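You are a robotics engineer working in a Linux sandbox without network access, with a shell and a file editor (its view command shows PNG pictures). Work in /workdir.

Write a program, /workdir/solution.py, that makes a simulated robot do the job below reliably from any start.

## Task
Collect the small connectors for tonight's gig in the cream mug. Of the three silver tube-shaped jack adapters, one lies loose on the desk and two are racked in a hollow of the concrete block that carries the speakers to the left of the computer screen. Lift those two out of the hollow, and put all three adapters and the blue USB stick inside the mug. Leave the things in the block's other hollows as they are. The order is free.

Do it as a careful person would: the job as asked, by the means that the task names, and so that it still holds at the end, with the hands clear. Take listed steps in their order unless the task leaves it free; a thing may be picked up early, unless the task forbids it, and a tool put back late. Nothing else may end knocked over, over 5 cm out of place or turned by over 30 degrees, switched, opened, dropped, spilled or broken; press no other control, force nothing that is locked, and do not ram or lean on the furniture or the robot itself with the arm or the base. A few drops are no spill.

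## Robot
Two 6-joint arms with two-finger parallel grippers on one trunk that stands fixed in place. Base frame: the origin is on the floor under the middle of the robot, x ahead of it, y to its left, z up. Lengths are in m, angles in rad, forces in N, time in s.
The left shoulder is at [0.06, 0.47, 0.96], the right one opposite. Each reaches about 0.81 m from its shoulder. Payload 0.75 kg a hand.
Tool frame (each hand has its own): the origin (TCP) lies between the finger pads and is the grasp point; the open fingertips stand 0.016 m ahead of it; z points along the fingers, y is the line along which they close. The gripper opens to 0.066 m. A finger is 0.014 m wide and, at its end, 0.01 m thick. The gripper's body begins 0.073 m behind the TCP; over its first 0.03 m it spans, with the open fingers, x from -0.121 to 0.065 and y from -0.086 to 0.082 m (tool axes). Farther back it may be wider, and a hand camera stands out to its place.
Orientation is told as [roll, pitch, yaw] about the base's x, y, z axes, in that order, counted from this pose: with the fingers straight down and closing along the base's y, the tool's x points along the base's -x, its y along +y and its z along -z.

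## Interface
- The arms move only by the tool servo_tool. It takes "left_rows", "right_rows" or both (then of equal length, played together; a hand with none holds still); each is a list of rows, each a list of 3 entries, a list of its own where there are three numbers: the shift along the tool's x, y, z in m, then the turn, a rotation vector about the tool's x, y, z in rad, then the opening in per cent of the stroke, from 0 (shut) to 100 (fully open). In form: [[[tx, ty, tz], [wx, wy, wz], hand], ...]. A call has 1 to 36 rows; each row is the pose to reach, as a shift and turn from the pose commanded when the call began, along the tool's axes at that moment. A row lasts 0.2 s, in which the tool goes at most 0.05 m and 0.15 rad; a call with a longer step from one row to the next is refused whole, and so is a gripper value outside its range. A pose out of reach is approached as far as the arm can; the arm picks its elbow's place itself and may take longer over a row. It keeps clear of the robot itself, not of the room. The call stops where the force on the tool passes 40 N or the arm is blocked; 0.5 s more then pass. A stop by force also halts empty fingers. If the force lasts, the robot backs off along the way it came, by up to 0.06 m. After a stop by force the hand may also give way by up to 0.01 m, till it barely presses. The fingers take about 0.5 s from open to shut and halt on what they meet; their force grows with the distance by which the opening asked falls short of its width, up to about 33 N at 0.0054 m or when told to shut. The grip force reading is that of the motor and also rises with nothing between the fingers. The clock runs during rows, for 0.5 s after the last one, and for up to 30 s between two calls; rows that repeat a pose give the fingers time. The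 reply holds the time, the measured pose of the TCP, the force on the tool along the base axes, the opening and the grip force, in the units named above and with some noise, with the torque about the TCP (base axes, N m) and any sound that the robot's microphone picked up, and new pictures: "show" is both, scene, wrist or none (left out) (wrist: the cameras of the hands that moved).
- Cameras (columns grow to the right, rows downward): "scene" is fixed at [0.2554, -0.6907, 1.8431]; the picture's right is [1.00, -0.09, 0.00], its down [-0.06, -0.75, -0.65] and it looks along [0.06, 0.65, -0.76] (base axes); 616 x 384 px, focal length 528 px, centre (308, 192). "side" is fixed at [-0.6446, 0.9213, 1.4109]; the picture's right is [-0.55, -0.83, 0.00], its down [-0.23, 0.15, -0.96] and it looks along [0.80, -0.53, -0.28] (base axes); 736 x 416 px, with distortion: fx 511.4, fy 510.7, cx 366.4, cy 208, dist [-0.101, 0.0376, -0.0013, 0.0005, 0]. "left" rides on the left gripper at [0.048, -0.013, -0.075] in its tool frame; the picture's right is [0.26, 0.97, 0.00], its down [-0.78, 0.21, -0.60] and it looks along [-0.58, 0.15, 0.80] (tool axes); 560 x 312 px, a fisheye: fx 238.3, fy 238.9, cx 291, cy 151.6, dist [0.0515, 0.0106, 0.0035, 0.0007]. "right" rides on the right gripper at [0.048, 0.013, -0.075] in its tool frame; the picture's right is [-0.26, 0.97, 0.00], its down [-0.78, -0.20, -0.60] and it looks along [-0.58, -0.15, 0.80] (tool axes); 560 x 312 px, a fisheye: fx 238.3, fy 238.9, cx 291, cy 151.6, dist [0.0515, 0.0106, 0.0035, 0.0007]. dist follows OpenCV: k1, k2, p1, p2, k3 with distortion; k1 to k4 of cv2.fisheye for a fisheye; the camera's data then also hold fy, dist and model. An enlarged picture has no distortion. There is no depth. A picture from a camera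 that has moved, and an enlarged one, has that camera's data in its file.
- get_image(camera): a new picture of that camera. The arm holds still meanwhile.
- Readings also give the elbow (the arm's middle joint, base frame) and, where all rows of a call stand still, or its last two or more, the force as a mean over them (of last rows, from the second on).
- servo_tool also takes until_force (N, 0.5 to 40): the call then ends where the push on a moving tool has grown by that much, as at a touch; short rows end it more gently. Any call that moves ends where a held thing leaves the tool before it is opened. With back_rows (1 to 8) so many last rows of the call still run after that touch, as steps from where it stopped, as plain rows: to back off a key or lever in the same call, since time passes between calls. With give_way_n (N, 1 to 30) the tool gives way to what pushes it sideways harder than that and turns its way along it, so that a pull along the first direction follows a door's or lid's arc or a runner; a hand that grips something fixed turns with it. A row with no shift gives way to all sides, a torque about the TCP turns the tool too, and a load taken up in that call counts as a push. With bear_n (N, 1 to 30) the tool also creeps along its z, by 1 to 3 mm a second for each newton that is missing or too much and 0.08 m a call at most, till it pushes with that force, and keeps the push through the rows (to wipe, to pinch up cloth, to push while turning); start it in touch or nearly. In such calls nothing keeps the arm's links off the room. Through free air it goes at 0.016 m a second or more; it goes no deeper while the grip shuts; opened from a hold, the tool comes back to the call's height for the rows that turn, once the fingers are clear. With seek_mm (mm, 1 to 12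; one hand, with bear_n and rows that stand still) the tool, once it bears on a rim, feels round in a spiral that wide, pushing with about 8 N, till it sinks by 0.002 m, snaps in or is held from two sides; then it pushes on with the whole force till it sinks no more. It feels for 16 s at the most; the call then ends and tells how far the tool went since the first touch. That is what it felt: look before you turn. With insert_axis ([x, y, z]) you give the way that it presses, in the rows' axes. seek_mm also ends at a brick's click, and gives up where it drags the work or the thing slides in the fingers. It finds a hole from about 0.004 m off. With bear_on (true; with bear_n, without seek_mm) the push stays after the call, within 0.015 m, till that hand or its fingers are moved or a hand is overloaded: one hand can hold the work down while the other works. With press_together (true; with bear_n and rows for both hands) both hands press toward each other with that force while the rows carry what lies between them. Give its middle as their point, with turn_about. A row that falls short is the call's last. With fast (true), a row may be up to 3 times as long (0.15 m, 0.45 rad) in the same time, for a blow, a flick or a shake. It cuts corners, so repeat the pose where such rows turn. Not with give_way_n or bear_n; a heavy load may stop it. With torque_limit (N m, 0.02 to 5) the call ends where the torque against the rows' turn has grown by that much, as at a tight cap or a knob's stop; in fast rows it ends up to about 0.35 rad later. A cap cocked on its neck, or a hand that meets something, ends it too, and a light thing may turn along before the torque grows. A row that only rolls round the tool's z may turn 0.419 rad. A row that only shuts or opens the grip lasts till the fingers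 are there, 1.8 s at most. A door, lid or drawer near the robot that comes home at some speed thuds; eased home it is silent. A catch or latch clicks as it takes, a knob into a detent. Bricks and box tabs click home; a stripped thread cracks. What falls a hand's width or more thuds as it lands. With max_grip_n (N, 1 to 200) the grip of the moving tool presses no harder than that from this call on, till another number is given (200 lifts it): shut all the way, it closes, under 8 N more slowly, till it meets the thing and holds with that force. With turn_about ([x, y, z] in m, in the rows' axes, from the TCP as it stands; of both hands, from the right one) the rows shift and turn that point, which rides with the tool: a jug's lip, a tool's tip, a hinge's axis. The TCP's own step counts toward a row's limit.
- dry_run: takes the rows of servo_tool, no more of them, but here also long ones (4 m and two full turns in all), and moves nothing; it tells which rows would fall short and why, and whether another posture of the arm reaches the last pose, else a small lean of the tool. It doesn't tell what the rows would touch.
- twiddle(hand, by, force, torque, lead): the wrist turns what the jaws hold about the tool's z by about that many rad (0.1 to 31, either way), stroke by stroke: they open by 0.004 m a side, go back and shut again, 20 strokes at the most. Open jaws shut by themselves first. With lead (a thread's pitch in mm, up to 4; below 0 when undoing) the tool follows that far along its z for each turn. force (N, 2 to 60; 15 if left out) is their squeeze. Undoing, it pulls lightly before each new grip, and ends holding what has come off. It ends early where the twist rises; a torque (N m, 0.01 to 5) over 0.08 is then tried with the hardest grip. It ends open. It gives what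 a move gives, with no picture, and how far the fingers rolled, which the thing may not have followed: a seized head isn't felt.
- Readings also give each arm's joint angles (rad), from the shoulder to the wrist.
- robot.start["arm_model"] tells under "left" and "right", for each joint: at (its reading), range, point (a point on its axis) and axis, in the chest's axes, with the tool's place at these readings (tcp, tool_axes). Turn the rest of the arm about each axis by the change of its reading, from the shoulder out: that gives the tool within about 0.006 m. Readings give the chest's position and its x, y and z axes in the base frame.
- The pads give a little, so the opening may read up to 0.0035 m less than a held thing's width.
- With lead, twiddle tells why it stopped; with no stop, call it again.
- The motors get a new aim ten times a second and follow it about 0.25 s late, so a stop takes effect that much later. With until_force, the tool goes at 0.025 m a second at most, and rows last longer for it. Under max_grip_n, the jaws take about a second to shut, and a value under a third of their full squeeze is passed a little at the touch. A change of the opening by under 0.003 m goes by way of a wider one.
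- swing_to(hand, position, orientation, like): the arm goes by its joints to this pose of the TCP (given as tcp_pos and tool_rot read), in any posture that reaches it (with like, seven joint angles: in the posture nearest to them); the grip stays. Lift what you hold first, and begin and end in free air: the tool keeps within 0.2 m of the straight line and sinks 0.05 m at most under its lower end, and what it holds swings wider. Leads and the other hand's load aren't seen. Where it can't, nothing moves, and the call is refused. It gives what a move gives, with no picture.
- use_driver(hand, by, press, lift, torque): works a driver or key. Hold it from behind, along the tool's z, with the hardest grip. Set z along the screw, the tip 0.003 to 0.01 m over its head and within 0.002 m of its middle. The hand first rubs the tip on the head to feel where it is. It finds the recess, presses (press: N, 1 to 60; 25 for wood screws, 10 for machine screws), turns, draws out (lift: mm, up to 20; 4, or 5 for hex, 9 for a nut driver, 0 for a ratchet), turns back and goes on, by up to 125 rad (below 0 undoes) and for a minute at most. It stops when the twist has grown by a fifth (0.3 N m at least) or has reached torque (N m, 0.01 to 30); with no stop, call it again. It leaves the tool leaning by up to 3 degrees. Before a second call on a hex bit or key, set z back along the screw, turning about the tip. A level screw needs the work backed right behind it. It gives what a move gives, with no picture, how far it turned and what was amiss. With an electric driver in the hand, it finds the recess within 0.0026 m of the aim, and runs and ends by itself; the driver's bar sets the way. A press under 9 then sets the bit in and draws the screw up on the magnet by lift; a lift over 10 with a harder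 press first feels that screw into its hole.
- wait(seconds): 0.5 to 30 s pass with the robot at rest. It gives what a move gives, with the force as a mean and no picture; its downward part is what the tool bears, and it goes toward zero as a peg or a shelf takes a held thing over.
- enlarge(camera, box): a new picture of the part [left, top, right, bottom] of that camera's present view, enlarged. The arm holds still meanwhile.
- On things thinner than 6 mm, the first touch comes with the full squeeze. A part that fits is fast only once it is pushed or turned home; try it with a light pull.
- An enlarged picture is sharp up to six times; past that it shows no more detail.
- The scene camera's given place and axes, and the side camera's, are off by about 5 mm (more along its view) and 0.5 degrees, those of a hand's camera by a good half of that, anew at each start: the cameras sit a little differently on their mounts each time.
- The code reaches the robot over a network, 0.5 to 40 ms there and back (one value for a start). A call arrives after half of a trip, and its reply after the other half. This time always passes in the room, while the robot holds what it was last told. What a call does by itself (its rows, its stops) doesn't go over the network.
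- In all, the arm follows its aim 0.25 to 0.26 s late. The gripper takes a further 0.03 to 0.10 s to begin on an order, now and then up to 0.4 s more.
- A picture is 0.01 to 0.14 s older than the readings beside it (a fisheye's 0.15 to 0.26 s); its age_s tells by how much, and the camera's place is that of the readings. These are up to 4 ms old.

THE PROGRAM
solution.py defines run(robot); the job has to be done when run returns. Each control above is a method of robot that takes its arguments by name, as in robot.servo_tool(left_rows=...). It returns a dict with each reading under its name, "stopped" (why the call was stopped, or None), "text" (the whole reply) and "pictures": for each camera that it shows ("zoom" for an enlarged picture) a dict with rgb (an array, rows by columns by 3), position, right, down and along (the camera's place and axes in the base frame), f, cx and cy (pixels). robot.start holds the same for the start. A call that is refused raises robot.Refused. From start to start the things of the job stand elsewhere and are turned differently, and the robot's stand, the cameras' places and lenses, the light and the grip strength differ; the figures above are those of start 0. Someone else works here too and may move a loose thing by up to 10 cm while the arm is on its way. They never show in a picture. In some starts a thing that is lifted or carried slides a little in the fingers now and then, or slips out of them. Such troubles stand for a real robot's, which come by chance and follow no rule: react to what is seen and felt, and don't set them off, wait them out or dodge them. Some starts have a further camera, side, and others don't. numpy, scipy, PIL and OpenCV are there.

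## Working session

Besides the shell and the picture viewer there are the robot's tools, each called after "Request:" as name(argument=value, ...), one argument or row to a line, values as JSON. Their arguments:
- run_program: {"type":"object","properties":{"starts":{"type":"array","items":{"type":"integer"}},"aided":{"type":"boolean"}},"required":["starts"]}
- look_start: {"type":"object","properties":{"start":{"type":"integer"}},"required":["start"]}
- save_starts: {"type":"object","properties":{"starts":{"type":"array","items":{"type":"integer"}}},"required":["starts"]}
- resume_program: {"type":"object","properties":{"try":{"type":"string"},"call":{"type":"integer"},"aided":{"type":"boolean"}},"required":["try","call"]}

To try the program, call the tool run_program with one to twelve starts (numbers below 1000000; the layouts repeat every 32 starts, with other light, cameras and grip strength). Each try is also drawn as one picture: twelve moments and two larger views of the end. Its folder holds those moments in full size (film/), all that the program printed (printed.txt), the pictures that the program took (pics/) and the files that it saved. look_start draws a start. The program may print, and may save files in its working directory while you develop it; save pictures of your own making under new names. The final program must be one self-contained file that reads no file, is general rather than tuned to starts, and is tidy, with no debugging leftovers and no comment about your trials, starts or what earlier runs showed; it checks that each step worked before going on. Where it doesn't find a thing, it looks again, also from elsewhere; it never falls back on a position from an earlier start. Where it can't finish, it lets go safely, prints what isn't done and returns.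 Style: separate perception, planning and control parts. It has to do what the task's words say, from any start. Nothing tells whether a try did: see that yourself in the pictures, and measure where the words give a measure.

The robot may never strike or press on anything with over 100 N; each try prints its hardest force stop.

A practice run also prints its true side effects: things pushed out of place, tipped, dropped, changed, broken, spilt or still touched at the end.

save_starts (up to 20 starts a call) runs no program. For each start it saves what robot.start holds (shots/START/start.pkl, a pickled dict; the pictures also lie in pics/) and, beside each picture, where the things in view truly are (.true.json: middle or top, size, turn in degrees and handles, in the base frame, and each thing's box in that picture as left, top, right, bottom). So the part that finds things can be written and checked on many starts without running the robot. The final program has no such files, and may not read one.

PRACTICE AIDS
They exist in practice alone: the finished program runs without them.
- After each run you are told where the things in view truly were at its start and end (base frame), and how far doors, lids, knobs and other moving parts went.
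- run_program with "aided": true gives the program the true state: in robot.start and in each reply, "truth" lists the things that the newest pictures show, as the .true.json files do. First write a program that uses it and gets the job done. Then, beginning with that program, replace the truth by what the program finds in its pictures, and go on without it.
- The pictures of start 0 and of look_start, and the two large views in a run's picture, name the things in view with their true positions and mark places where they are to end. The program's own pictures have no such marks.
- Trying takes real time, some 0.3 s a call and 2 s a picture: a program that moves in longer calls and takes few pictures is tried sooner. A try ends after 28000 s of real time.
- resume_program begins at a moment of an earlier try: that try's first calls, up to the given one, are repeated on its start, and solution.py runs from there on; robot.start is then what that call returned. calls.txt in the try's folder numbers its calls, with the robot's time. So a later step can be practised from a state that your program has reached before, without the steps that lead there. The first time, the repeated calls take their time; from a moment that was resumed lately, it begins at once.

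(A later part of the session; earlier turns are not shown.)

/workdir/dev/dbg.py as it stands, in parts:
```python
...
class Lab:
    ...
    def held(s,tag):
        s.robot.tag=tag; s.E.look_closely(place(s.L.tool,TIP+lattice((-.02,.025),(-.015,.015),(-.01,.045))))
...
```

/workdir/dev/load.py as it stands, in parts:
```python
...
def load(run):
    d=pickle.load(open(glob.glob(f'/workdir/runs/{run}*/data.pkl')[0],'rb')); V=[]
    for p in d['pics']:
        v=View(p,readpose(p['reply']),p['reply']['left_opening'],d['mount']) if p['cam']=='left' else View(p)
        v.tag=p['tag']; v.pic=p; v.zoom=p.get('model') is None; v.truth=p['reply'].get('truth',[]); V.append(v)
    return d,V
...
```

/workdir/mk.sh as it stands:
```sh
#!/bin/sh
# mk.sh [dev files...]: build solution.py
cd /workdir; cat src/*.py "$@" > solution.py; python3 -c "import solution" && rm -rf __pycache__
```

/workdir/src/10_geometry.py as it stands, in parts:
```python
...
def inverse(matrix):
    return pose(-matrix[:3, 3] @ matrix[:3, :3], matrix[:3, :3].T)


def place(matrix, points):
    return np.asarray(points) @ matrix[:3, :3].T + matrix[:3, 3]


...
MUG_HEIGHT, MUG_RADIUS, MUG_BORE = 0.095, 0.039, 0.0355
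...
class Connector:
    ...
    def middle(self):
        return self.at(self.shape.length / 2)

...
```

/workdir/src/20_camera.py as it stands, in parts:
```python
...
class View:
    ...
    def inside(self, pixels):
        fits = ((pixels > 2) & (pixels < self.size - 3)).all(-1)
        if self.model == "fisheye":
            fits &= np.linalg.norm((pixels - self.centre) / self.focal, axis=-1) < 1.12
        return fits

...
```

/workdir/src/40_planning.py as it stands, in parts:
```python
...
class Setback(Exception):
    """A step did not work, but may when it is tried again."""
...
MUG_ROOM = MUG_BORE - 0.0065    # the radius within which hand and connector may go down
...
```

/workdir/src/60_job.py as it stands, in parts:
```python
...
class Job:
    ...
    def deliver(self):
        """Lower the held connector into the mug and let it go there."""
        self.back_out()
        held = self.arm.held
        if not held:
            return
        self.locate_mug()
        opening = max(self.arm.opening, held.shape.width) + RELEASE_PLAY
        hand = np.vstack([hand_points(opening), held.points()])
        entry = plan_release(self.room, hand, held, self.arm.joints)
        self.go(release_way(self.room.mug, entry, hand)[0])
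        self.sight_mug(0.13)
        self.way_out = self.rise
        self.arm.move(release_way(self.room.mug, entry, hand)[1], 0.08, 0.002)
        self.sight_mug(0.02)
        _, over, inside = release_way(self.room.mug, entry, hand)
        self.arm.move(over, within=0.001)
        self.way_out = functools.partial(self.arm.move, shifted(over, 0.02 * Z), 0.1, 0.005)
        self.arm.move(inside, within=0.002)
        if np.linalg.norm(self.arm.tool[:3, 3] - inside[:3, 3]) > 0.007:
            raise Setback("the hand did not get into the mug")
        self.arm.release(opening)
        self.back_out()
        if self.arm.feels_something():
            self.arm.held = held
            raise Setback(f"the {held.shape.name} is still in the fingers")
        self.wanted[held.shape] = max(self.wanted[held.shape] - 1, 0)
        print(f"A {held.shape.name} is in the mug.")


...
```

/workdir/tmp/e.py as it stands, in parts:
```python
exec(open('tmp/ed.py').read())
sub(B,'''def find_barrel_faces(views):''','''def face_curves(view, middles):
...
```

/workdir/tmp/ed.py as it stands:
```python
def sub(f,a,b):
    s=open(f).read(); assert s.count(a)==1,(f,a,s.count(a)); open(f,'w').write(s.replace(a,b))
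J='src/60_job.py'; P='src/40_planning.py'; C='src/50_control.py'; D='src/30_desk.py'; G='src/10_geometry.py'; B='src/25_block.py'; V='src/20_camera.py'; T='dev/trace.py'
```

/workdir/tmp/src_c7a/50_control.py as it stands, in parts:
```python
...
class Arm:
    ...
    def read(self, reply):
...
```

```bash
cd /workdir && python3 - <<'E'
exec(open('tmp/ed.py').read())
sub(J,"""        if np.linalg.norm(self.arm.tool[:3, 3] - inside[:3, 3]) > 0.007:
            raise Setback("the hand did not get into the mug")
""","""        load = place(inverse(self.room.mug) @ self.arm.tool, held.middle())
        if load[2] > MUG_HEIGHT or np.linalg.norm(load[:2]) > MUG_ROOM:
            raise Setback(f"the {held.shape.name} did not get into the mug")
""")
E
./mk.sh dev/trace.py; cat src/30_desk.py
```

```text
# --- the things on the desk --------------------------------------------------

def top_view(view, middle, reach, cell):
    """The picture laid on a level plane: the places, their colours and which of them it shows."""
    steps = span(-reach, reach, cell)
    places = (middle + lattice(steps, steps, [0])).reshape(len(steps), -1, 3)
    pixels = view.pixels(places)
    return places, view.colours(pixels), view.shows(pixels)


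def coolness(colours):
    """Blue against red. The wood of the desk is the warmest thing, in light and in shade."""
    return np.log((colours[..., 2] + 10) / (colours[..., 0] + 10))


def ramp(values, low, high):
    return np.clip((values - low) / (high - low), 0, 1).astype(np.float32)


def mean_under(kernel, values, seen, least=0.6):
    """The mean of the seen values under a kernel; it sinks where too few are seen."""
    kernel = (kernel / kernel.sum()).astype(np.float32)
    sums = cv2.filter2D(np.dstack([values * seen, seen]).astype(np.float32), -1, kernel, borderType=cv2.BORDER_CONSTANT)
    return sums[..., 0] / np.maximum(sums[..., 1], least)


def narrow_parts(image, width):
    """What rises above its surroundings in an image and is less than so many cells wide."""
    size = int(width / 2) * 2 + 1
    return image - cv2.morphologyEx(image, cv2.MORPH_OPEN, np.ones((size, size), np.uint8))


def busyness(colours, seen, cell):
    """The relative change of colour per millimetre at the edges round each cell."""
    slopes = np.gradient(cv2.GaussianBlur(np.log(colours + 10), (0, 0), 0.0004 / cell), 1000 * cell, axis=(0, 1))
    steepness = np.sqrt(np.square(slopes).sum(0).mean(-1)) * cv2.erode(seen.astype(np.uint8), None)
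    disc = cv2.getStructuringElement(cv2.MORPH_ELLIPSE, (int(0.009 / cell) | 1,) * 2)
    return cv2.morphologyEx(steepness, cv2.MORPH_CLOSE, disc)


def creaminess(colours, wood):
    return ramp(coolness(colours) - wood, 0.25, 0.6) * ramp(colours[..., 1], 90, 190) * (colours[..., 0] > colours[..., 2])


def connector_looks(shape, colours, seen, cell, known):
    """For each cell of a top view, how like a body, a plug and the bare desk it looks.

    Where the thing is known to be, a paler blue will do for the stick, since glare washes
    it out, and sharp edges will do for an adapter, since it mirrors the desk.
    """
    cool = coolness(colours)
    wood = np.percentile(cool[seen], 10)
    smooth = cv2.GaussianBlur(np.where(seen, cool, 2), (0, 0), 0.001 / cell)
    ground = smooth - narrow_parts(smooth, 0.026 / cell)
    blue = ramp(cool - wood, 0.6, 1.0) if known and shape.blue else ramp(cool - wood, 1.2, 1.6)
    odd = ramp(cool - ground, 0.1, 0.35)
    bare = 1 - np.maximum(odd, ramp(ground - wood, 0.45, 0.7))
    if shape.blue:
        dark = ramp(narrow_parts(-np.log(colours[..., 1] + 10), 0.04 / cell), 0.3, 0.7)
        return blue, (odd + dark) / 2 * (1 - blue), bare
    other = np.maximum(blue, ramp(cool - wood, 0.4, 0.7) * ramp(colours[..., 1], 170, 210))
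    other = cv2.dilate(other - narrow_parts(other, 0.004 / cell), np.ones((int(0.004 / cell) | 1,) * 2, np.uint8))
    metal = odd * (1 - other)
    if known:
        busy = ramp(busyness(colours, seen, cell), 0.035, 0.1)
        metal, bare = 0.4 * metal + 0.6 * busy, 0.4 * bare + 0.6 * (1 - busy)
    return metal, metal, bare


def find_connectors(view, shape, around, reach, cell, headings=None, count=1):
    """Connectors that lie within reach of a point of the desk: (merit, connector), best first."""
    known = headings is not None
    headings = headings if known else span(0, 350, 10) * DEG
    margin, middle = 0.044, around + shape.height / 2 * Z
    places, colours, seen = top_view(view, middle, reach + margin, cell)
    if seen.mean() < 0.05:
        return []
    body_look, plug_look, bare = connector_looks(shape, colours, seen, cell, known)
    steps, sight = span(-margin, margin, cell), middle - view.camera[:3, 3]
    rays = lattice(steps, steps, [0]).reshape(len(steps), -1, 1, 3) + np.outer(span(-0.3, 0.3, 0.15) * shape.height, sight / sight[2])
    merits = []
    for heading in headings:
        local = rays @ turn(heading * Z) + shape.length / 2 * X
        body, plug = (box_distance(local, *box).min(-1) for box in shape.parts())
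        thick, thin = mean_under(body < 0, body_look, seen), mean_under((plug < 0) & (body > 0), plug_look, seen)
        fill = 0.85 * thick + 0.15 * thin if shape.blue else np.sqrt(np.maximum(thick * thin, 0))
        outside, (along, across, _) = np.minimum(body, plug), np.moveaxis(local[:, :, 2], -1, 0)
        sides = (along < 0, along > shape.length, across > 0, across < 0)
        taken = [mean_under((outside > 0.002) & (outside < 0.008) & side, 1 - bare, seen, 0.3) for side in sides]
        merits.append(fill - 0.5 * np.mean(taken[2:], 0) - 0.5 * np.max(taken, 0))
    merit, best_heading = np.max(merits, 0), np.argmax(merits, 0)
    merit[np.abs(places - around)[..., :2].max(-1) > reach] = -1
    found = []
    for _ in range(count):
        best = np.unravel_index(merit.argmax(), merit.shape)
        lying = level_pose(places[best], headings[best_heading[best]]) @ pose(-shape.length / 2 * X)
        found.append((merit[best], Connector(shape, lying)))
        merit[np.linalg.norm(places - places[best], axis=-1) < 0.04] = -1
    return found


def grain_heading(view, connector):
    """The connector's heading, from the way that its edges and glints run."""
    places, colours, seen = top_view(view, connector.middle(), 0.032, 0.0005)
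    local = place(inverse(connector.pose), places)
    near = np.min([box_distance(local, *box) for box in connector.shape.parts()], 0) < 0.003
    near &= cv2.erode(seen.astype(np.uint8), np.ones((7, 7), np.uint8)) > 0
    slope_x, slope_y = np.gradient(cv2.GaussianBlur(np.log(colours + 10), (0, 0), 1), axis=(0, 1))
    rough = heading_of(connector.pose[:3, 0])
    slopes = ((slope_y - 1j * slope_x) * np.exp(-1j * rough))[near]
    return rough + np.angle((slopes ** 2)[np.abs(slopes.imag) < 0.6 * np.abs(slopes.real)].sum()) / 2


def find_again(view, shape, around, reach, heading):
    """A connector whose place and heading are roughly known, found closely: (merit, connector)."""
    for _, rough in find_connectors(view, shape, around, reach, 0.0007, heading + span(-20, 20, 8) * DEG):
        foot = rough.middle() - shape.height / 2 * Z
        return find_connectors(view, shape, foot, 0.006, 0.0007, [grain_heading(view, rough)])[0]
    return 0, None


def with_plug(view, stick):
    """The stick, turned end for end if the outline of its plug shows better that way."""
    _, (low, high) = stick.shape.parts()
    corners = [(low[0] + 0.003, low[1], high[2]), (high[0], low[1], high[2]), high, (low[0] + 0.003, high[1], high[2])]
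    sides = [np.linspace(*ends, 8)[1:-1] for ends in zip(corners, corners[1:])]
    shifts = lattice(span(-0.005, 0.005, 0.0005), span(-0.003, 0.003, 0.0005), [0])
    gap = max(1.0, 0.0006 * view.focal[0] / np.linalg.norm(stick.middle() - view.camera[:3, 3]))

    def support(option):
        curves = [view.pixels(place(option.pose, side + shifts[:, None])) for side in sides]
        return np.prod([edge_support(view, [curve], gap) for curve in curves], 0).max()

    return max(stick, Connector(stick.shape, stick.pose @ level_pose(low[0] * X, np.pi)), key=support)


def mug_edges(camera):
    """The edge of a mug's bore and its silhouette, as a camera sees them; all in the mug's frame."""
    facing, half = heading_of(camera), np.arccos(min(MUG_RADIUS / np.hypot(*camera[:2]), 1))

    def arc(radius, height, first, last):
        angle = facing + np.linspace(first, last, int(abs(last - first) / 0.13) + 2)
        return np.column_stack([radius * np.cos(angle), radius * np.sin(angle), height + 0 * angle])

    lip = MUG_HEIGHT - 0.002
    top, foot = arc(MUG_RADIUS, lip, half, 2 * np.pi - half), arc(MUG_RADIUS, 0.003, -half, half)
    wall = [foot, np.linspace(top[-1], foot[0], 10), np.linspace(foot[-1], top[0], 10)]
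    return [arc(MUG_BORE, lip, 2 * np.pi, 0), top] + (wall if half > 0.7 else [])


def fit_mug(view, guess):
    """The mug's pose from its edges, and the merit of the fit, which sinks if the rim is hidden."""
    camera, rim = place(inverse(guess), view.camera[:3, 3]), pose(MUG_HEIGHT * Z)
    edges = mug_edges(camera)

    def outline(view, change):
        return [view.pixels(place(guess @ rim @ nudge(np.r_[change, 0]) @ inverse(rim), edge)) for edge in edges]

    reaches = np.array([0.006, 0.005, 0.0035, 0.0025, 0.0015, 0.001]) / np.linalg.norm(camera - MUG_HEIGHT * Z)
    change, merit = fit_outline([view], outline, [0.008, 0.008, 0.012, 0.04, 0.04], reaches, rising_step)
    return shifted(guess, change[:3]), merit * min(view.shows(outline(view, change)[0]).mean() / 0.5, 1)


def find_mug(view, around, reach, slack=0.016):
    """The upright mug within reach of a point of the desk, whose level may be off by slack, and the fit's merit."""
    cell, fits = 0.0015, []
    steps = span(-0.048, 0.048, cell)
    radius = np.hypot(*np.meshgrid(steps, steps))
    above = max(view.camera[2, 3] - around[2] - MUG_HEIGHT, 0.05)
    for rise in np.linspace(-slack, slack, int(20 * slack / above) + 2):
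        places, colours, seen = top_view(view, around + (MUG_HEIGHT + rise) * Z, reach + 0.048, cell)
        if seen.mean() < 0.05:
            continue
        cream = creaminess(colours, np.percentile(coolness(colours[seen]), 10))
        rim, outside, inside = (mean_under((radius > low) & (radius < high), cream, seen) for low, high in
                                ((MUG_BORE, MUG_RADIUS), (MUG_RADIUS + 0.002, 0.047), (0.026, MUG_BORE - 0.002)))
        score = (rim - 0.5 * (outside + inside)) * (np.abs(places - around)[..., :2].max(-1) <= reach)
        best = np.unravel_index(score.argmax(), score.shape)
        fits.append(fit_mug(view, pose(places[best] - MUG_HEIGHT * Z)))
    return max(fits, key=lambda fit: fit[1], default=(None, 0))


def with_handle(view, mug):
    """The mug's pose, turned to where the picture shows its handle or cannot show it."""
    body = np.vstack([circle(MUG_RADIUS + 0.002, height) for height in (0, MUG_HEIGHT)])
    covered = np.zeros(view.rgb.shape[:2], np.uint8)
    cv2.fillConvexPoly(covered, cv2.convexHull(view.pixels(place(mug, body)).astype(np.int32)), 255)
    turned = [level_pose(mug[:3, 3], heading) for heading in np.arange(0, 360, 3) * DEG]
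    pixels = view.pixels(np.array([place(option, HANDLE_LOOP) for option in turned]))
    seen, colours = view.shows(pixels) & (view.colours(pixels, covered) == 0), view.colours(pixels)
    cream = creaminess(colours, np.percentile(coolness(colours), 10))
    score = np.where(seen, cream, 0.3).mean(1)
    return turned[np.argmax(sum(np.roll(score, shift) for shift in range(-2, 3)))]
```

Request:
run_program(
  starts=[208,210,212,213,214,217,219,225],
  aided=true,
)

```text
start 208: the program ran to its end; ended at 396 s after 210 calls; force stops 0; side effects: none; picture: runs/043_start208/film.png
truly, at the start (base frame, m): jack adapter middle [0.692, 0.633, 1.0], turned -58.0 degrees; mug middle [0.477, 0.374, 0.847], turned -111.0 degrees; jack adapter middle [0.714, 0.6, 1.0], turned -60.0 degrees; jack adapter middle [0.524, 0.48, 0.806], turned -90.0 degrees; usb stick middle [0.596, 0.42, 0.804], turned -90.0 degrees; synth c 3 key middle [0.454, -0.523, 0.834], turned to -0.0 degrees (shut 0.0, open 3.0); synth d 3 key middle [0.455, -0.546, 0.834], turned to -0.0 degrees (shut 0.0, open 3.0); synth e 3 key middle [0.454, -0.569, 0.834], turned to -0.0 degrees (shut 0.0, open 3.0); synth c sharp 3 key middle [0.492, -0.533, 0.841], turned to -0.0 degrees (shut 0.0, open 3.0); synth f 3 key middle [0.453, -0.588, 0.834], turned to -0.0 degrees (shut 0.0, open 3.0); synth d sharp 3 key middle [0.492, -0.559, 0.841], turned to -0.0 degrees (shut 0.0, open 3.0); synth g 3 key middle [0.454, -0.611, 0.834], turned to -0.0 degrees (shut 0.0, open 3.0); synth f sharp 3 key middle [0.492, -0.597, 0.841], turned to -0.0 degrees (shut 0.0, open 3.0); synth a 3 key middle [0.454, -0.633, 0.834], turned to -0.0 degrees (shut 0.0, open 3.0); wrist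 rest middle [0.496, -0.433, 0.812], turned -90.0 degrees; synth g sharp 3 key middle [0.492, -0.622, 0.841], turned to -0.0 degrees (shut 0.0, open 3.0)
truly, at the end (base frame, m): jack adapter middle [0.499, 0.325, 0.813], turned -173.0 degrees; mug middle [0.484, 0.304, 0.847], turned -107.0 degrees; jack adapter middle [0.477, 0.324, 0.812], turned 3.0 degrees; jack adapter middle [0.487, 0.317, 0.813], turned 6.0 degrees; usb stick middle [0.481, 0.331, 0.828], turned -174.0 degrees; piano f 2 key middle [0.441, 0.231, 0.73], turned to -0.0 degrees (shut 0.0, open 3.0); piano e 2 key middle [0.442, 0.254, 0.73], turned to -0.0 degrees (shut 0.0, open 3.0); piano g 2 key middle [0.442, 0.208, 0.73], turned to -0.0 degrees (shut 0.0, open 3.0); piano d 2 key middle [0.443, 0.278, 0.731], turned to -0.0 degrees (shut 0.0, open 3.0); piano a 2 key middle [0.442, 0.183, 0.73], turned to -0.0 degrees (shut 0.0, open 3.0); piano c 2 key middle [0.442, 0.302, 0.73], turned to -0.0 degrees (shut 0.0, open 3.0); piano b 2 key middle [0.441, 0.16, 0.73], turned to -0.0 degrees (shut 0.0, open 3.0); shift key middle [0.508, 0.051, 0.809], slid to -0.0 (shut 0.0, open 0.002); piano c 3 key middle [0.442, 0.137, 0.73], turned to -0.0 degrees (shut 0.0, open 3.0); caps key middle [0.526, 0.055, 0.81], slid to -0.0 (shut 0.0, open 0.002); piano d 3 key middle [0.443, 0.113, 0.731], turned to -0.0 degrees (shut 0.0, open 3.0)
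truly, parts that move: synth c 3 key turns from 0 (shut) to 3 (open) degrees: -0 at the start, -0 to -0 on the way, -0 at the end; synth d 3 key turns from 0 (shut) to 3 (open) degrees: -0 at the start, -0 to -0 on the way, -0 at the end; synth e 3 key turns from 0 (shut) to 3 (open) degrees: -0 at the start, -0 to -0 on the way, -0 at the end; synth c sharp 3 key turns from 0 (shut) to 3 (open) degrees: -0 at the start, -0 to -0 on the way, -0 at the end; synth f 3 key turns from 0 (shut) to 3 (open) degrees: -0 at the start, -0 to -0 on the way, -0 at the end; synth d sharp 3 key turns from 0 (shut) to 3 (open) degrees: -0 at the start, -0 to -0 on the way, -0 at the end; synth g 3 key turns from 0 (shut) to 3 (open) degrees: -0 at the start, -0 to -0 on the way, -0 at the end; synth f sharp 3 key turns from 0 (shut) to 3 (open) degrees: -0 at the start, -0 to -0 on the way, -0 at the end
A jack adapter is in the mug.
A jack adapter is in the mug.
A jack adapter is in the mug.
A USB stick is in the mug.
All four connectors are in the mug.
calls 210 pics 57 cpu 72

start 210: the program ran to its end; ended at 468 s after 231 calls; force stops 0; side effects: none; picture: runs/043_start210/film.png
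truly, at the start (base frame, m): jack adapter middle [0.642, 0.333, 1.0], turned -58.0 degrees; mug middle [0.417, 0.019, 0.847], turned 95.0 degrees; jack adapter middle [0.664, 0.3, 1.0], turned -60.0 degrees; jack adapter middle [0.474, 0.18, 0.806], turned -90.0 degrees; usb stick middle [0.546, 0.12, 0.804], turned -90.0 degrees; ctrl key middle [0.44, -0.239, 0.807], slid to -0.0 (shut 0.0, open 0.002); fn key middle [0.439, -0.263, 0.807], slid to -0.0 (shut 0.0, open 0.002); shift key middle [0.458, -0.249, 0.809], slid to -0.0 (shut 0.0, open 0.002); alt key middle [0.439, -0.286, 0.807], slid to -0.0 (shut 0.0, open 0.002); caps key middle [0.476, -0.245, 0.81], slid to -0.0 (shut 0.0, open 0.002); z key middle [0.457, -0.279, 0.809], slid to -0.0 (shut 0.0, open 0.002); piano a 2 key middle [0.392, -0.117, 0.73], turned to -0.0 degrees (shut 0.0, open 3.0); piano g 2 key middle [0.392, -0.093, 0.73], turned to -0.0 degrees (shut 0.0, open 3.0); piano b 2 key middle [0.391, -0.141, 0.73], turned to -0.0 degrees (shut 0.0, open 3.0); piano f 2 key middle [0.391, -0.069, 0.73], turned to -0.0 degrees (shut 0.0, open 3.0); piano c 3 key middle [0.392, -0.163, 0.73], turned to -0.0 degrees (shut 0.0, open 3.0)
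truly, at the end (base frame, m): jack adapter middle [0.409, 0.017, 0.815], turned 112.0 degrees; mug middle [0.417, 0.019, 0.847], turned 95.0 degrees; usb stick middle [0.431, 0.006, 0.817], turned 39.0 degrees; recorder record button middle [0.572, 0.292, 0.875], slid to -0.0 (shut 0.0, open 0.002); recorder play button middle [0.568, 0.31, 0.875], slid to -0.0 (shut 0.0, open 0.002); recorder check button middle [0.564, 0.328, 0.875], slid to -0.0 (shut 0.0, open 0.002); recorder new button middle [0.56, 0.346, 0.875], slid to -0.0 (shut 0.0, open 0.002); recorder power button middle [0.556, 0.364, 0.875], slid to -0.0 (shut 0.0, open 0.002); portable recorder middle [0.588, 0.333, 0.848], turned -78.0 degrees; pocket tuner middle [0.711, 0.226, 1.013], turned -59.0 degrees; right key middle [0.432, -0.549, 0.807], slid to -0.0 (shut 0.0, open 0.002); pad 0 key middle [0.431, -0.581, 0.807], slid to -0.0 (shut 0.0, open 0.002); down key middle [0.432, -0.53, 0.807], slid to -0.0 (shut 0.0, open 0.002); left key middle [0.433, -0.511, 0.807], slid to -0.0 (shut 0.0, open 0.002); pad dot key middle [0.43, -0.609, 0.807], slid to -0.0 (shut 0.0, open 0.002); enter key middle [0.43, -0.628, 0.807], slid to -0.0 (shut 0.0, open 0.002)
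truly, parts that move: ctrl key slides from 0 (shut) to 2 (open) mm: -0 at the start, -0 to -0 on the way, -0 at the end; fn key slides from 0 (shut) to 2 (open) mm: -0 at the start, -0 to -0 on the way, -0 at the end; shift key slides from 0 (shut) to 2 (open) mm: -0 at the start, -0 to -0 on the way, -0 at the end; alt key slides from 0 (shut) to 2 (open) mm: -0 at the start, -0 to -0 on the way, -0 at the end; caps key slides from 0 (shut) to 2 (open) mm: -0 at the start, -0 to -0 on the way, -0 at the end; z key slides from 0 (shut) to 2 (open) mm: -0 at the start, -0 to -0 on the way, -0 at the end; piano a 2 key turns from 0 (shut) to 3 (open) degrees: -0 at the start, -0 to -0 on the way, -0 at the end; piano g 2 key turns from 0 (shut) to 3 (open) degrees: -0 at the start, -0 to -0 on the way, -0 at the end
A jack adapter is in the mug.
A jack adapter is in the mug.
A jack adapter is in the mug.
Setback: the USB stick is not where it was
A USB stick is in the mug.
All four connectors are in the mug.
calls 231 pics 66 cpu 87

start 212: the program ran to its end; ended at 399 s after 208 calls; force stops 0; side effects: none; picture: runs/043_start212/film.png
truly, at the start (base frame, m): jack adapter middle [0.742, 0.383, 1.0], turned -58.0 degrees; mug middle [0.556, 0.077, 0.847], turned 113.0 degrees; jack adapter middle [0.764, 0.35, 1.0], turned -60.0 degrees; jack adapter middle [0.574, 0.23, 0.806], turned -90.0 degrees; usb stick middle [0.646, 0.17, 0.804], turned -90.0 degrees; down key middle [0.532, -0.48, 0.807], slid to -0.0 (shut 0.0, open 0.002); left key middle [0.533, -0.461, 0.807], slid to -0.0 (shut 0.0, open 0.002); right key middle [0.532, -0.499, 0.807], slid to -0.0 (shut 0.0, open 0.002); ctrl key middle [0.534, -0.429, 0.807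], slid to -0.0 (shut 0.0, open 0.002); pad 0 key middle [0.531, -0.531, 0.807], slid to -0.0 (shut 0.0, open 0.002); menu key middle [0.534, -0.399, 0.807], slid to -0.0 (shut 0.0, open 0.002); pad dot key middle [0.53, -0.559, 0.807], slid to -0.0 (shut 0.0, open 0.002); up key middle [0.55, -0.48, 0.809], slid to -0.0 (shut 0.0, open 0.002); alt key middle [0.535, -0.375, 0.807], slid to -0.0 (shut 0.0, open 0.002); shift key middle [0.552, -0.427, 0.809], slid to -0.0 (shut 0.0, open 0.002); pad 1 key middle [0.549, -0.522, 0.809], slid to -0.0 (shut 0.0, open 0.002)
truly, at the end (base frame, m): jack adapter middle [0.564, 0.044, 0.812], turned -89.0 degrees; mug middle [0.556, 0.077, 0.847], turned 113.0 degrees; jack adapter middle [0.571, 0.071, 0.813], turned -124.0 degrees; jack adapter middle [0.56, 0.059, 0.812], turned 56.0 degrees; usb stick middle [0.558, 0.067, 0.822], turned -114.0 degrees; recorder record button middle [0.672, 0.342, 0.875], slid to -0.0 (shut 0.0, open 0.002); recorder play button middle [0.668, 0.36, 0.875], slid to -0.0 (shut 0.0, open 0.002); recorder check button middle [0.664, 0.378, 0.875], slid to -0.0 (shut 0.0, open 0.002); recorder new button middle [0.66, 0.396, 0.875], slid to -0.0 (shut 0.0, open 0.002); recorder power button middle [0.656, 0.414, 0.875], slid to -0.0 (shut 0.0, open 0.002); piano c 2 key middle [0.492, 0.052, 0.73], turned to -0.0 degrees (shut 0.0, open 3.0); piano d 2 key middle [0.493, 0.028, 0.731], turned to -0.0 degrees (shut 0.0, open 3.0)
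truly, parts that move: down key slides from 0 (shut) to 2 (open) mm: -0 at the start, -0 to -0 on the way, -0 at the end; left key slides from 0 (shut) to 2 (open) mm: -0 at the start, -0 to -0 on the way, -0 at the end; right key slides from 0 (shut) to 2 (open) mm: -0 at the start, -0 to -0 on the way, -0 at the end; ctrl key slides from 0 (shut) to 2 (open) mm: -0 at the start, -0 to -0 on the way, -0 at the end; pad 0 key slides from 0 (shut) to 2 (open) mm: -0 at the start, -0 to -0 on the way, -0 at the end; menu key slides from 0 (shut) to 2 (open) mm: -0 at the start, -0 to -0 on the way, -0 at the end; pad dot key slides from 0 (shut) to 2 (open) mm: -0 at the start, -0 to -0 on the way, -0 at the end; up key slides from 0 (shut) to 2 (open) mm: -0 at the start, -0 to -0 on the way, -0 at the end
A jack adapter is in the mug.
A jack adapter is in the mug.
A jack adapter is in the mug.
A USB stick is in the mug.
All four connectors are in the mug.
calls 208 pics 57 cpu 77

start 213: the program ran to its end; ended at 723 s after 341 calls; force stops 0; side effects: none; picture: runs/043_start213/film.png
truly, at the start (base frame, m): jack adapter middle [0.592, 0.283, 1.0], turned -58.0 degrees; mug middle [0.403, -0.078, 0.847], turned 169.0 degrees; jack adapter middle [0.614, 0.25, 1.0], turned -60.0 degrees; jack adapter middle [0.424, 0.13, 0.806], turned -90.0 degrees; usb stick middle [0.496, 0.07, 0.804], turned -90.0 degrees; ctrl key middle [0.39, -0.289, 0.807], slid to -0.0 (shut 0.0, open 0.002); fn key middle [0.389, -0.313, 0.807], slid to -0.0 (shut 0.0, open 0.002); shift key middle [0.408, -0.299, 0.809], slid to -0.0 (shut 0.0, open 0.002); alt key middle [0.389, -0.336, 0.807], slid to -0.0 (shut 0.0, open 0.002); caps key middle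 [0.426, -0.295, 0.81], slid to -0.0 (shut 0.0, open 0.002); z key middle [0.407, -0.329, 0.809], slid to -0.0 (shut 0.0, open 0.002); a key middle [0.425, -0.321, 0.81], slid to -0.0 (shut 0.0, open 0.002); x key middle [0.406, -0.348, 0.809], slid to -0.0 (shut 0.0, open 0.002); tab key middle [0.444, -0.293, 0.812], slid to -0.0 (shut 0.0, open 0.002); s key middle [0.425, -0.339, 0.81], slid to -0.0 (shut 0.0, open 0.002); q key middle [0.444, -0.316, 0.812], slid to -0.0 (shut 0.0, open 0.002)
truly, at the end (base frame, m): mug middle [0.403, -0.078, 0.847], turned 169.0 degrees; jack adapter middle [0.685, 0.272, 1.0], turned -66.0 degrees; jack adapter middle [0.415, -0.084, 0.816], turned -23.0 degrees; usb stick middle [0.424, -0.086, 0.822], turned 25.0 degrees; recorder new button middle [0.51, 0.296, 0.875], slid to -0.0 (shut 0.0, open 0.002); recorder check button middle [0.514, 0.278, 0.875], slid to -0.0 (shut 0.0, open 0.002); recorder power button middle [0.506, 0.314, 0.875], slid to -0.0 (shut 0.0, open 0.002); recorder play button middle [0.518, 0.26, 0.875], slid to -0.0 (shut 0.0, open 0.002); recorder record button middle [0.522, 0.242, 0.875], slid to -0.0 (shut 0.0, open 0.002); portable recorder middle [0.538, 0.283, 0.848], turned -78.0 degrees; pocket tuner middle [0.661, 0.176, 1.013], turned -59.0 degrees; left key middle [0.383, -0.561, 0.807], slid to -0.0 (shut 0.0, open 0.002); ctrl key middle [0.384, -0.529, 0.807], slid to -0.0 (shut 0.0, open 0.002); down key middle [0.382, -0.58, 0.807], slid to -0.0 (shut 0.0, open 0.002); right key middle [0.382, -0.599, 0.807], slid to -0.0 (shut 0.0, open 0.002); menu key middle [0.384, -0.499, 0.807], slid to -0.0 (shut 0.0, open 0.002)
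truly, parts that move: ctrl key slides from 0 (shut) to 2 (open) mm: -0 at the start, -0 to -0 on the way, -0 at the end; fn key slides from 0 (shut) to 2 (open) mm: -0 at the start, -0 to -0 on the way, -0 at the end; shift key slides from 0 (shut) to 2 (open) mm: -0 at the start, -0 to -0 on the way, -0 at the end; alt key slides from 0 (shut) to 2 (open) mm: -0 at the start, -0 to -0 on the way, -0 at the end; caps key slides from 0 (shut) to 2 (open) mm: -0 at the start, -0 to -0 on the way, -0 at the end; z key slides from 0 (shut) to 2 (open) mm: -0 at the start, -0 to -0 on the way, -0 at the end; a key slides from 0 (shut) to 2 (open) mm: -0 at the start, -0 to -0 on the way, -0 at the end; x key slides from 0 (shut) to 2 (open) mm: -0 at the start, -0 to -0 on the way, -0 at the end
Setback: the fingers did not get the jack adapter
A jack adapter is in the mug.
An adapter lies too deep in the hollow for the fingers.
A jack adapter is in the mug.
A USB stick is in the mug.
An adapter lies too deep in the hollow for the fingers.
An adapter lies too deep in the hollow for the fingers.
Not seen to go into the mug: 1 x jack adapter
calls 341 pics 111 cpu 203

start 214: the program ran to its end; ended at 396 s after 205 calls; force stops 0; side effects: none; picture: runs/043_start214/film.png
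truly, at the start (base frame, m): jack adapter middle [0.692, 0.333, 1.0], turned -58.0 degrees; mug middle [0.471, 0.029, 0.847], turned 159.0 degrees; jack adapter middle [0.714, 0.3, 1.0], turned -60.0 degrees; jack adapter middle [0.524, 0.18, 0.806], turned -90.0 degrees; usb stick middle [0.596, 0.12, 0.804], turned -90.0 degrees; ctrl key middle [0.49, -0.239, 0.807], slid to -0.0 (shut 0.0, open 0.002); piano g 2 key middle [0.442, -0.093, 0.73], turned to -0.0 degrees (shut 0.0, open 3.0); piano f 2 key middle [0.441, -0.069, 0.73], turned to -0.0 degrees (shut 0.0, open 3.0); piano a 2 key middle [0.442, -0.117, 0.73], turned to -0.0 degrees (shut 0.0, open 3.0); piano e 2 key middle [0.442, -0.047, 0.73], turned to -0.0 degrees (shut 0.0, open 3.0); fn key middle [0.489, -0.263, 0.807], slid to -0.0 (shut 0.0, open 0.002); piano b 2 key middle [0.441, -0.141, 0.73], turned to -0.0 degrees (shut 0.0, open 3.0); piano d 2 key middle [0.443, -0.022, 0.731], turned to -0.0 degrees (shut 0.0, open 3.0); shift key middle [0.508, -0.249, 0.809], slid to -0.0 (shut 0.0, open 0.002); piano c 3 key middle [0.442, -0.163, 0.73], turned to -0.0 degrees (shut 0.0, open 3.0); piano c 2 key middle [0.442, 0.002, 0.73], turned to -0.0 degrees (shut 0.0, open 3.0)
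truly, at the end (base frame, m): jack adapter middle [0.488, 0.033, 0.813], turned 56.0 degrees; mug middle [0.471, 0.029, 0.847], turned 159.0 degrees; jack adapter middle [0.482, 0.014, 0.812], turned -77.0 degrees; jack adapter middle [0.491, 0.026, 0.82], turned 35.0 degrees; usb stick middle [0.481, 0.023, 0.824], turned -108.0 degrees; recorder play button middle [0.618, 0.31, 0.875], slid to -0.0 (shut 0.0, open 0.002); recorder record button middle [0.622, 0.292, 0.875], slid to -0.0 (shut 0.0, open 0.002); recorder check button middle [0.614, 0.328, 0.875], slid to -0.0 (shut 0.0, open 0.002); recorder new button middle [0.61, 0.346, 0.875], slid to -0.0 (shut 0.0, open 0.002); recorder power button middle [0.606, 0.364, 0.875], slid to -0.0 (shut 0.0, open 0.002); portable recorder middle [0.638, 0.333, 0.848], turned -78.0 degrees; pocket tuner middle [0.761, 0.226, 1.013], turned -59.0 degrees; piano c 2 key middle [0.442, 0.002, 0.73], turned to -0.0 degrees (shut 0.0, open 3.0); right key middle [0.482, -0.549, 0.807], slid to -0.0 (shut 0.0, open 0.002); pad 0 key middle [0.481, -0.581, 0.807], slid to -0.0 (shut 0.0, open 0.002); down key middle [0.482, -0.53, 0.807], slid to -0.0 (shut 0.0, open 0.002)
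truly, parts that move: ctrl key slides from 0 (shut) to 2 (open) mm: -0 at the start, -0 to -0 on the way, -0 at the end; piano g 2 key turns from 0 (shut) to 3 (open) degrees: -0 at the start, -0 to -0 on the way, -0 at the end; piano f 2 key turns from 0 (shut) to 3 (open) degrees: -0 at the start, -0 to -0 on the way, -0 at the end; piano a 2 key turns from 0 (shut) to 3 (open) degrees: -0 at the start, -0 to -0 on the way, -0 at the end; piano e 2 key turns from 0 (shut) to 3 (open) degrees: -0 at the start, -0 to -0 on the way, -0 at the end; fn key slides from 0 (shut) to 2 (open) mm: -0 at the start, -0 to -0 on the way, -0 at the end; piano b 2 key turns from 0 (shut) to 3 (open) degrees: -0 at the start, -0 to -0 on the way, -0 at the end; piano d 2 key turns from 0 (shut) to 3 (open) degrees: -0 at the start, -0 to -0 on the way, -0 at the end
A jack adapter is in the mug.
A jack adapter is in the mug.
A jack adapter is in the mug.
A USB stick is in the mug.
All four connectors are in the mug.
calls 205 pics 58 cpu 78

start 217: the program crashed; ended at 830 s after 481 calls; force stops 0; side effects: none; picture: runs/043_start217/film.png
truly, at the start (base frame, m): jack adapter middle [0.692, 0.283, 1.0], turned -58.0 degrees; mug middle [0.48, -0.059, 0.847], turned 102.0 degrees; jack adapter middle [0.714, 0.25, 1.0], turned -60.0 degrees; jack adapter middle [0.524, 0.13, 0.806], turned -90.0 degrees; usb stick middle [0.596, 0.07, 0.804], turned -90.0 degrees; ctrl key middle [0.49, -0.289, 0.807], slid to -0.0 (shut 0.0, open 0.002); fn key middle [0.489, -0.313, 0.807], slid to -0.0 (shut 0.0, open 0.002); shift key middle [0.508, -0.299, 0.809], slid to -0.0 (shut 0.0, open 0.002); caps key middle [0.526, -0.295, 0.81], slid to -0.0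 (shut 0.0, open 0.002); alt key middle [0.489, -0.336, 0.807], slid to -0.0 (shut 0.0, open 0.002); piano a 2 key middle [0.442, -0.167, 0.73], turned to -0.0 degrees (shut 0.0, open 3.0); z key middle [0.507, -0.329, 0.809], slid to -0.0 (shut 0.0, open 0.002); piano g 2 key middle [0.442, -0.142, 0.73], turned to -0.0 degrees (shut 0.0, open 3.0); piano b 2 key middle [0.441, -0.19, 0.73], turned to -0.0 degrees (shut 0.0, open 3.0); piano f 2 key middle [0.441, -0.119, 0.73], turned to -0.0 degrees (shut 0.0, open 3.0); piano c 3 key middle [0.442, -0.213, 0.73], turned to -0.0 degrees (shut 0.0, open 3.0)
truly, at the end (base frame, m): jack adapter middle [0.481, -0.089, 0.813], turned -139.0 degrees; mug middle [0.48, -0.06, 0.847], turned 102.0 degrees; jack adapter middle [0.724, 0.238, 1.0], turned -64.0 degrees; jack adapter middle [0.495, -0.064, 0.813], turned -132.0 degrees; usb stick middle [0.477, -0.067, 0.828], turned 61.0 degrees; interface link button middle [0.625, -0.129, 0.836], slid to -0.0 (shut 0.0, open 0.002); interface mute button middle [0.625, -0.164, 0.836], slid to -0.0 (shut 0.0, open 0.002); interface cut button middle [0.656, -0.129, 0.842], slid to -0.0 (shut 0.0, open 0.002); interface phase button middle [0.655, -0.165, 0.842], slid to -0.0 (shut 0.0, open 0.002); piano d 2 key middle [0.443, -0.072, 0.731], turned to -0.0 degrees (shut 0.0, open 3.0); piano c 2 key middle [0.442, -0.048, 0.73], turned to -0.0 degrees (shut 0.0, open 3.0); piano e 2 key middle [0.442, -0.096, 0.73], turned to -0.0 degrees (shut 0.0, open 3.0); piano f 2 key middle [0.441, -0.119, 0.73], turned to -0.0 degrees (shut 0.0, open 3.0); interface 48v button middle [0.686, -0.13, 0.848], slid to -0.0 (shut 0.0, open 0.002); piano g 2 key middle [0.442,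 -0.142, 0.73], turned to -0.0 degrees (shut 0.0, open 3.0); interface level dial middle [0.638, -0.231, 0.846], turned to 130.0 degrees (shut 0.0, open 270.0)
truly, parts that move: ctrl key slides from 0 (shut) to 2 (open) mm: -0 at the start, -0 to -0 on the way, -0 at the end; fn key slides from 0 (shut) to 2 (open) mm: -0 at the start, -0 to -0 on the way, -0 at the end; shift key slides from 0 (shut) to 2 (open) mm: -0 at the start, -0 to -0 on the way, -0 at the end; caps key slides from 0 (shut) to 2 (open) mm: -0 at the start, -0 to -0 on the way, -0 at the end; alt key slides from 0 (shut) to 2 (open) mm: -0 at the start, -0 to -0 on the way, -0 at the end; piano a 2 key turns from 0 (shut) to 3 (open) degrees: -0 at the start, -0 to -0 on the way, -0 at the end; z key slides from 0 (shut) to 2 (open) mm: -0 at the start, -0 to -0 on the way, -0 at the end; piano g 2 key turns from 0 (shut) to 3 (open) degrees: -0 at the start, -0 to -0 on the way, -0 at the end
Setback: the fingers did not get the jack adapter
A jack adapter is in the mug.
An adapter lies too deep in the hollow for the fingers.
A jack adapter is in the mug.
A USB stick is in the mug.
calls 481 pics 145 cpu 141
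cap

start 219: the program ran to its end; ended at 389 s after 204 calls; force stops 0; side effects: none; picture: runs/043_start219/film.png
truly, at the start (base frame, m): jack adapter middle [0.642, 0.333, 1.0], turned -58.0 degrees; mug middle [0.447, 0.015, 0.847], turned 107.0 degrees; jack adapter middle [0.664, 0.3, 1.0], turned -60.0 degrees; jack adapter middle [0.474, 0.18, 0.806], turned -90.0 degrees; usb stick middle [0.546, 0.12, 0.804], turned -90.0 degrees; ctrl key middle [0.44, -0.239, 0.807], slid to -0.0 (shut 0.0, open 0.002); fn key middle [0.439, -0.263, 0.807], slid to -0.0 (shut 0.0, open 0.002); shift key middle [0.458, -0.249, 0.809], slid to -0.0 (shut 0.0, open 0.002); caps key middle [0.476, -0.245, 0.81], slid to -0.0 (shut 0.0, open 0.002); piano g 2 key middle [0.392, -0.093, 0.73], turned to -0.0 degrees (shut 0.0, open 3.0); piano a 2 key middle [0.392, -0.117, 0.73], turned to -0.0 degrees (shut 0.0, open 3.0); piano f 2 key middle [0.391, -0.069, 0.73], turned to -0.0 degrees (shut 0.0, open 3.0); piano b 2 key middle [0.391, -0.141, 0.73], turned to -0.0 degrees (shut 0.0, open 3.0); piano e 2 key middle [0.392, -0.047, 0.73], turned to -0.0 degrees (shut 0.0, open 3.0); z key middle [0.457, -0.279, 0.809], slid to -0.0 (shut 0.0, open 0.002); piano c 3 key middle [0.392, -0.163, 0.73], turned to -0.0 degrees (shut 0.0, open 3.0)
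truly, at the end (base frame, m): mug middle [0.447, 0.015, 0.847], turned 107.0 degrees; jack adapter middle [0.426, -0.003, 0.831], turned -92.0 degrees; jack adapter middle [0.439, -0.014, 0.831], turned -1.0 degrees; usb stick middle [0.462, 0.011, 0.821], turned 27.0 degrees; recorder record button middle [0.572, 0.292, 0.875], slid to -0.0 (shut 0.0, open 0.002); recorder play button middle [0.568, 0.31, 0.875], slid to -0.0 (shut 0.0, open 0.002); recorder check button middle [0.564, 0.328, 0.875], slid to -0.0 (shut 0.0, open 0.002); recorder new button middle [0.56, 0.346, 0.875], slid to -0.0 (shut 0.0, open 0.002); recorder power button middle [0.556, 0.364, 0.875], slid to -0.0 (shut 0.0, open 0.002); portable recorder middle [0.588, 0.333, 0.848], turned -78.0 degrees; pocket tuner middle [0.711, 0.226, 1.013], turned -59.0 degrees; right key middle [0.432, -0.549, 0.807], slid to -0.0 (shut 0.0, open 0.002); pad 0 key middle [0.431, -0.581, 0.807], slid to -0.0 (shut 0.0, open 0.002); down key middle [0.432, -0.53, 0.807], slid to -0.0 (shut 0.0, open 0.002); left key middle [0.433, -0.511, 0.807], slid to -0.0 (shut 0.0, open 0.002); pad dot key middle [0.43, -0.609, 0.807], slid to -0.0 (shut 0.0, open 0.002)
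truly, parts that move: ctrl key slides from 0 (shut) to 2 (open) mm: -0 at the start, -0 to -0 on the way, -0 at the end; fn key slides from 0 (shut) to 2 (open) mm: -0 at the start, -0 to -0 on the way, -0 at the end; shift key slides from 0 (shut) to 2 (open) mm: -0 at the start, -0 to -0 on the way, -0 at the end; caps key slides from 0 (shut) to 2 (open) mm: -0 at the start, -0 to -0 on the way, -0 at the end; piano g 2 key turns from 0 (shut) to 3 (open) degrees: -0 at the start, -0 to -0 on the way, -0 at the end; piano a 2 key turns from 0 (shut) to 3 (open) degrees: -0 at the start, -0 to -0 on the way, -0 at the end; piano f 2 key turns from 0 (shut) to 3 (open) degrees: -0 at the start, -0 to -0 on the way, -0 at the end; piano b 2 key turns from 0 (shut) to 3 (open) degrees: -0 at the start, -0 to -0 on the way, -0 at the end
A jack adapter is in the mug.
A jack adapter is in the mug.
A jack adapter is in the mug.
A USB stick is in the mug.
All four connectors are in the mug.
calls 204 pics 57 cpu 76

start 225: the program ran to its end; ended at 977 s after 412 calls; force stops 0; side effects: none; picture: runs/043_start225/film.png
truly, at the start (base frame, m): jack adapter middle [0.692, 0.283, 1.0], turned -58.0 degrees; mug middle [0.464, 0.033, 0.847], turned -85.0 degrees; jack adapter middle [0.714, 0.25, 1.0], turned -60.0 degrees; jack adapter middle [0.524, 0.13, 0.806], turned -90.0 degrees; usb stick middle [0.596, 0.07, 0.804], turned -90.0 degrees; piano e 2 key middle [0.442, -0.096, 0.73], turned to -0.0 degrees (shut 0.0, open 3.0); piano f 2 key middle [0.441, -0.119, 0.73], turned to -0.0 degrees (shut 0.0, open 3.0); piano d 2 key middle [0.443, -0.072, 0.731], turned to -0.0 degrees (shut 0.0, open 3.0); piano g 2 key middle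 [0.442, -0.142, 0.73], turned to -0.0 degrees (shut 0.0, open 3.0); piano c 2 key middle [0.442, -0.048, 0.73], turned to -0.0 degrees (shut 0.0, open 3.0); piano a 2 key middle [0.442, -0.167, 0.73], turned to -0.0 degrees (shut 0.0, open 3.0); ctrl key middle [0.49, -0.289, 0.807], slid to -0.0 (shut 0.0, open 0.002); piano b 2 key middle [0.441, -0.19, 0.73], turned to -0.0 degrees (shut 0.0, open 3.0); floor lamp switch middle [0.635, 0.93, 0.991], turned to 24.0 degrees (shut 0.0, open 24.0); piano c 3 key middle [0.442, -0.213, 0.73], turned to -0.0 degrees (shut 0.0, open 3.0); fn key middle [0.489, -0.313, 0.807], slid to -0.0 (shut 0.0, open 0.002)
truly, at the end (base frame, m): jack adapter middle [0.461, 0.032, 0.812], turned 61.0 degrees; mug middle [0.466, 0.032, 0.847], turned -93.0 degrees; jack adapter middle [0.447, 0.067, 0.831], turned -115.0 degrees; jack adapter middle [0.475, 0.056, 0.813], turned 16.0 degrees; usb stick middle [0.469, 0.051, 0.819], turned 29.0 degrees; recorder power button middle [0.606, 0.314, 0.875], slid to -0.0 (shut 0.0, open 0.002); recorder new button middle [0.61, 0.296, 0.875], slid to -0.0 (shut 0.0, open 0.002); recorder check button middle [0.614, 0.278, 0.875], slid to -0.0 (shut 0.0, open 0.002); recorder play button middle [0.618, 0.26, 0.875], slid to -0.0 (shut 0.0, open 0.002); recorder record button middle [0.622, 0.242, 0.875], slid to -0.0 (shut 0.0, open 0.002); portable recorder middle [0.638, 0.283, 0.848], turned -78.0 degrees; pocket tuner middle [0.761, 0.176, 1.013], turned -59.0 degrees; left key middle [0.483, -0.561, 0.807], slid to -0.0 (shut 0.0, open 0.002); down key middle [0.482, -0.58, 0.807], slid to -0.0 (shut 0.0, open 0.002); ctrl key middle [0.484, -0.529, 0.807], slid to -0.0 (shut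 0.0, open 0.002); right key middle [0.482, -0.599, 0.807], slid to -0.0 (shut 0.0, open 0.002)
truly, parts that move: piano e 2 key turns from 0 (shut) to 3 (open) degrees: -0 at the start, -0 to -0 on the way, -0 at the end; piano f 2 key turns from 0 (shut) to 3 (open) degrees: -0 at the start, -0 to -0 on the way, -0 at the end; piano d 2 key turns from 0 (shut) to 3 (open) degrees: -0 at the start, -0 to -0 on the way, -0 at the end; piano g 2 key turns from 0 (shut) to 3 (open) degrees: -0 at the start, -0 to -0 on the way, -0 at the end; piano c 2 key turns from 0 (shut) to 3 (open) degrees: -0 at the start, -0 to -0 on the way, -0 at the end; piano a 2 key turns from 0 (shut) to 3 (open) degrees: -0 at the start, -0 to -0 on the way, -0 at the end; ctrl key slides from 0 (shut) to 2 (open) mm: -0 at the start, -0 to -0 on the way, -0 at the end; piano b 2 key turns from 0 (shut) to 3 (open) degrees: -0 at the start, -0 to -0 on the way, -0 at the end
A jack adapter is in the mug.
A jack adapter is in the mug.
A jack adapter is in the mug.
Setback: the fingers did not get the USB stick
Setback: the fingers did not get the USB stick
Setback: the hand has no room at the USB stick
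Setback: the hand has no room at the USB stick
Setback: the hand has no room at the USB stick
Setback: the fingers did not get the USB stick
A USB stick is in the mug.
All four connectors are in the mug.
calls 412 pics 102 cpu 299
```

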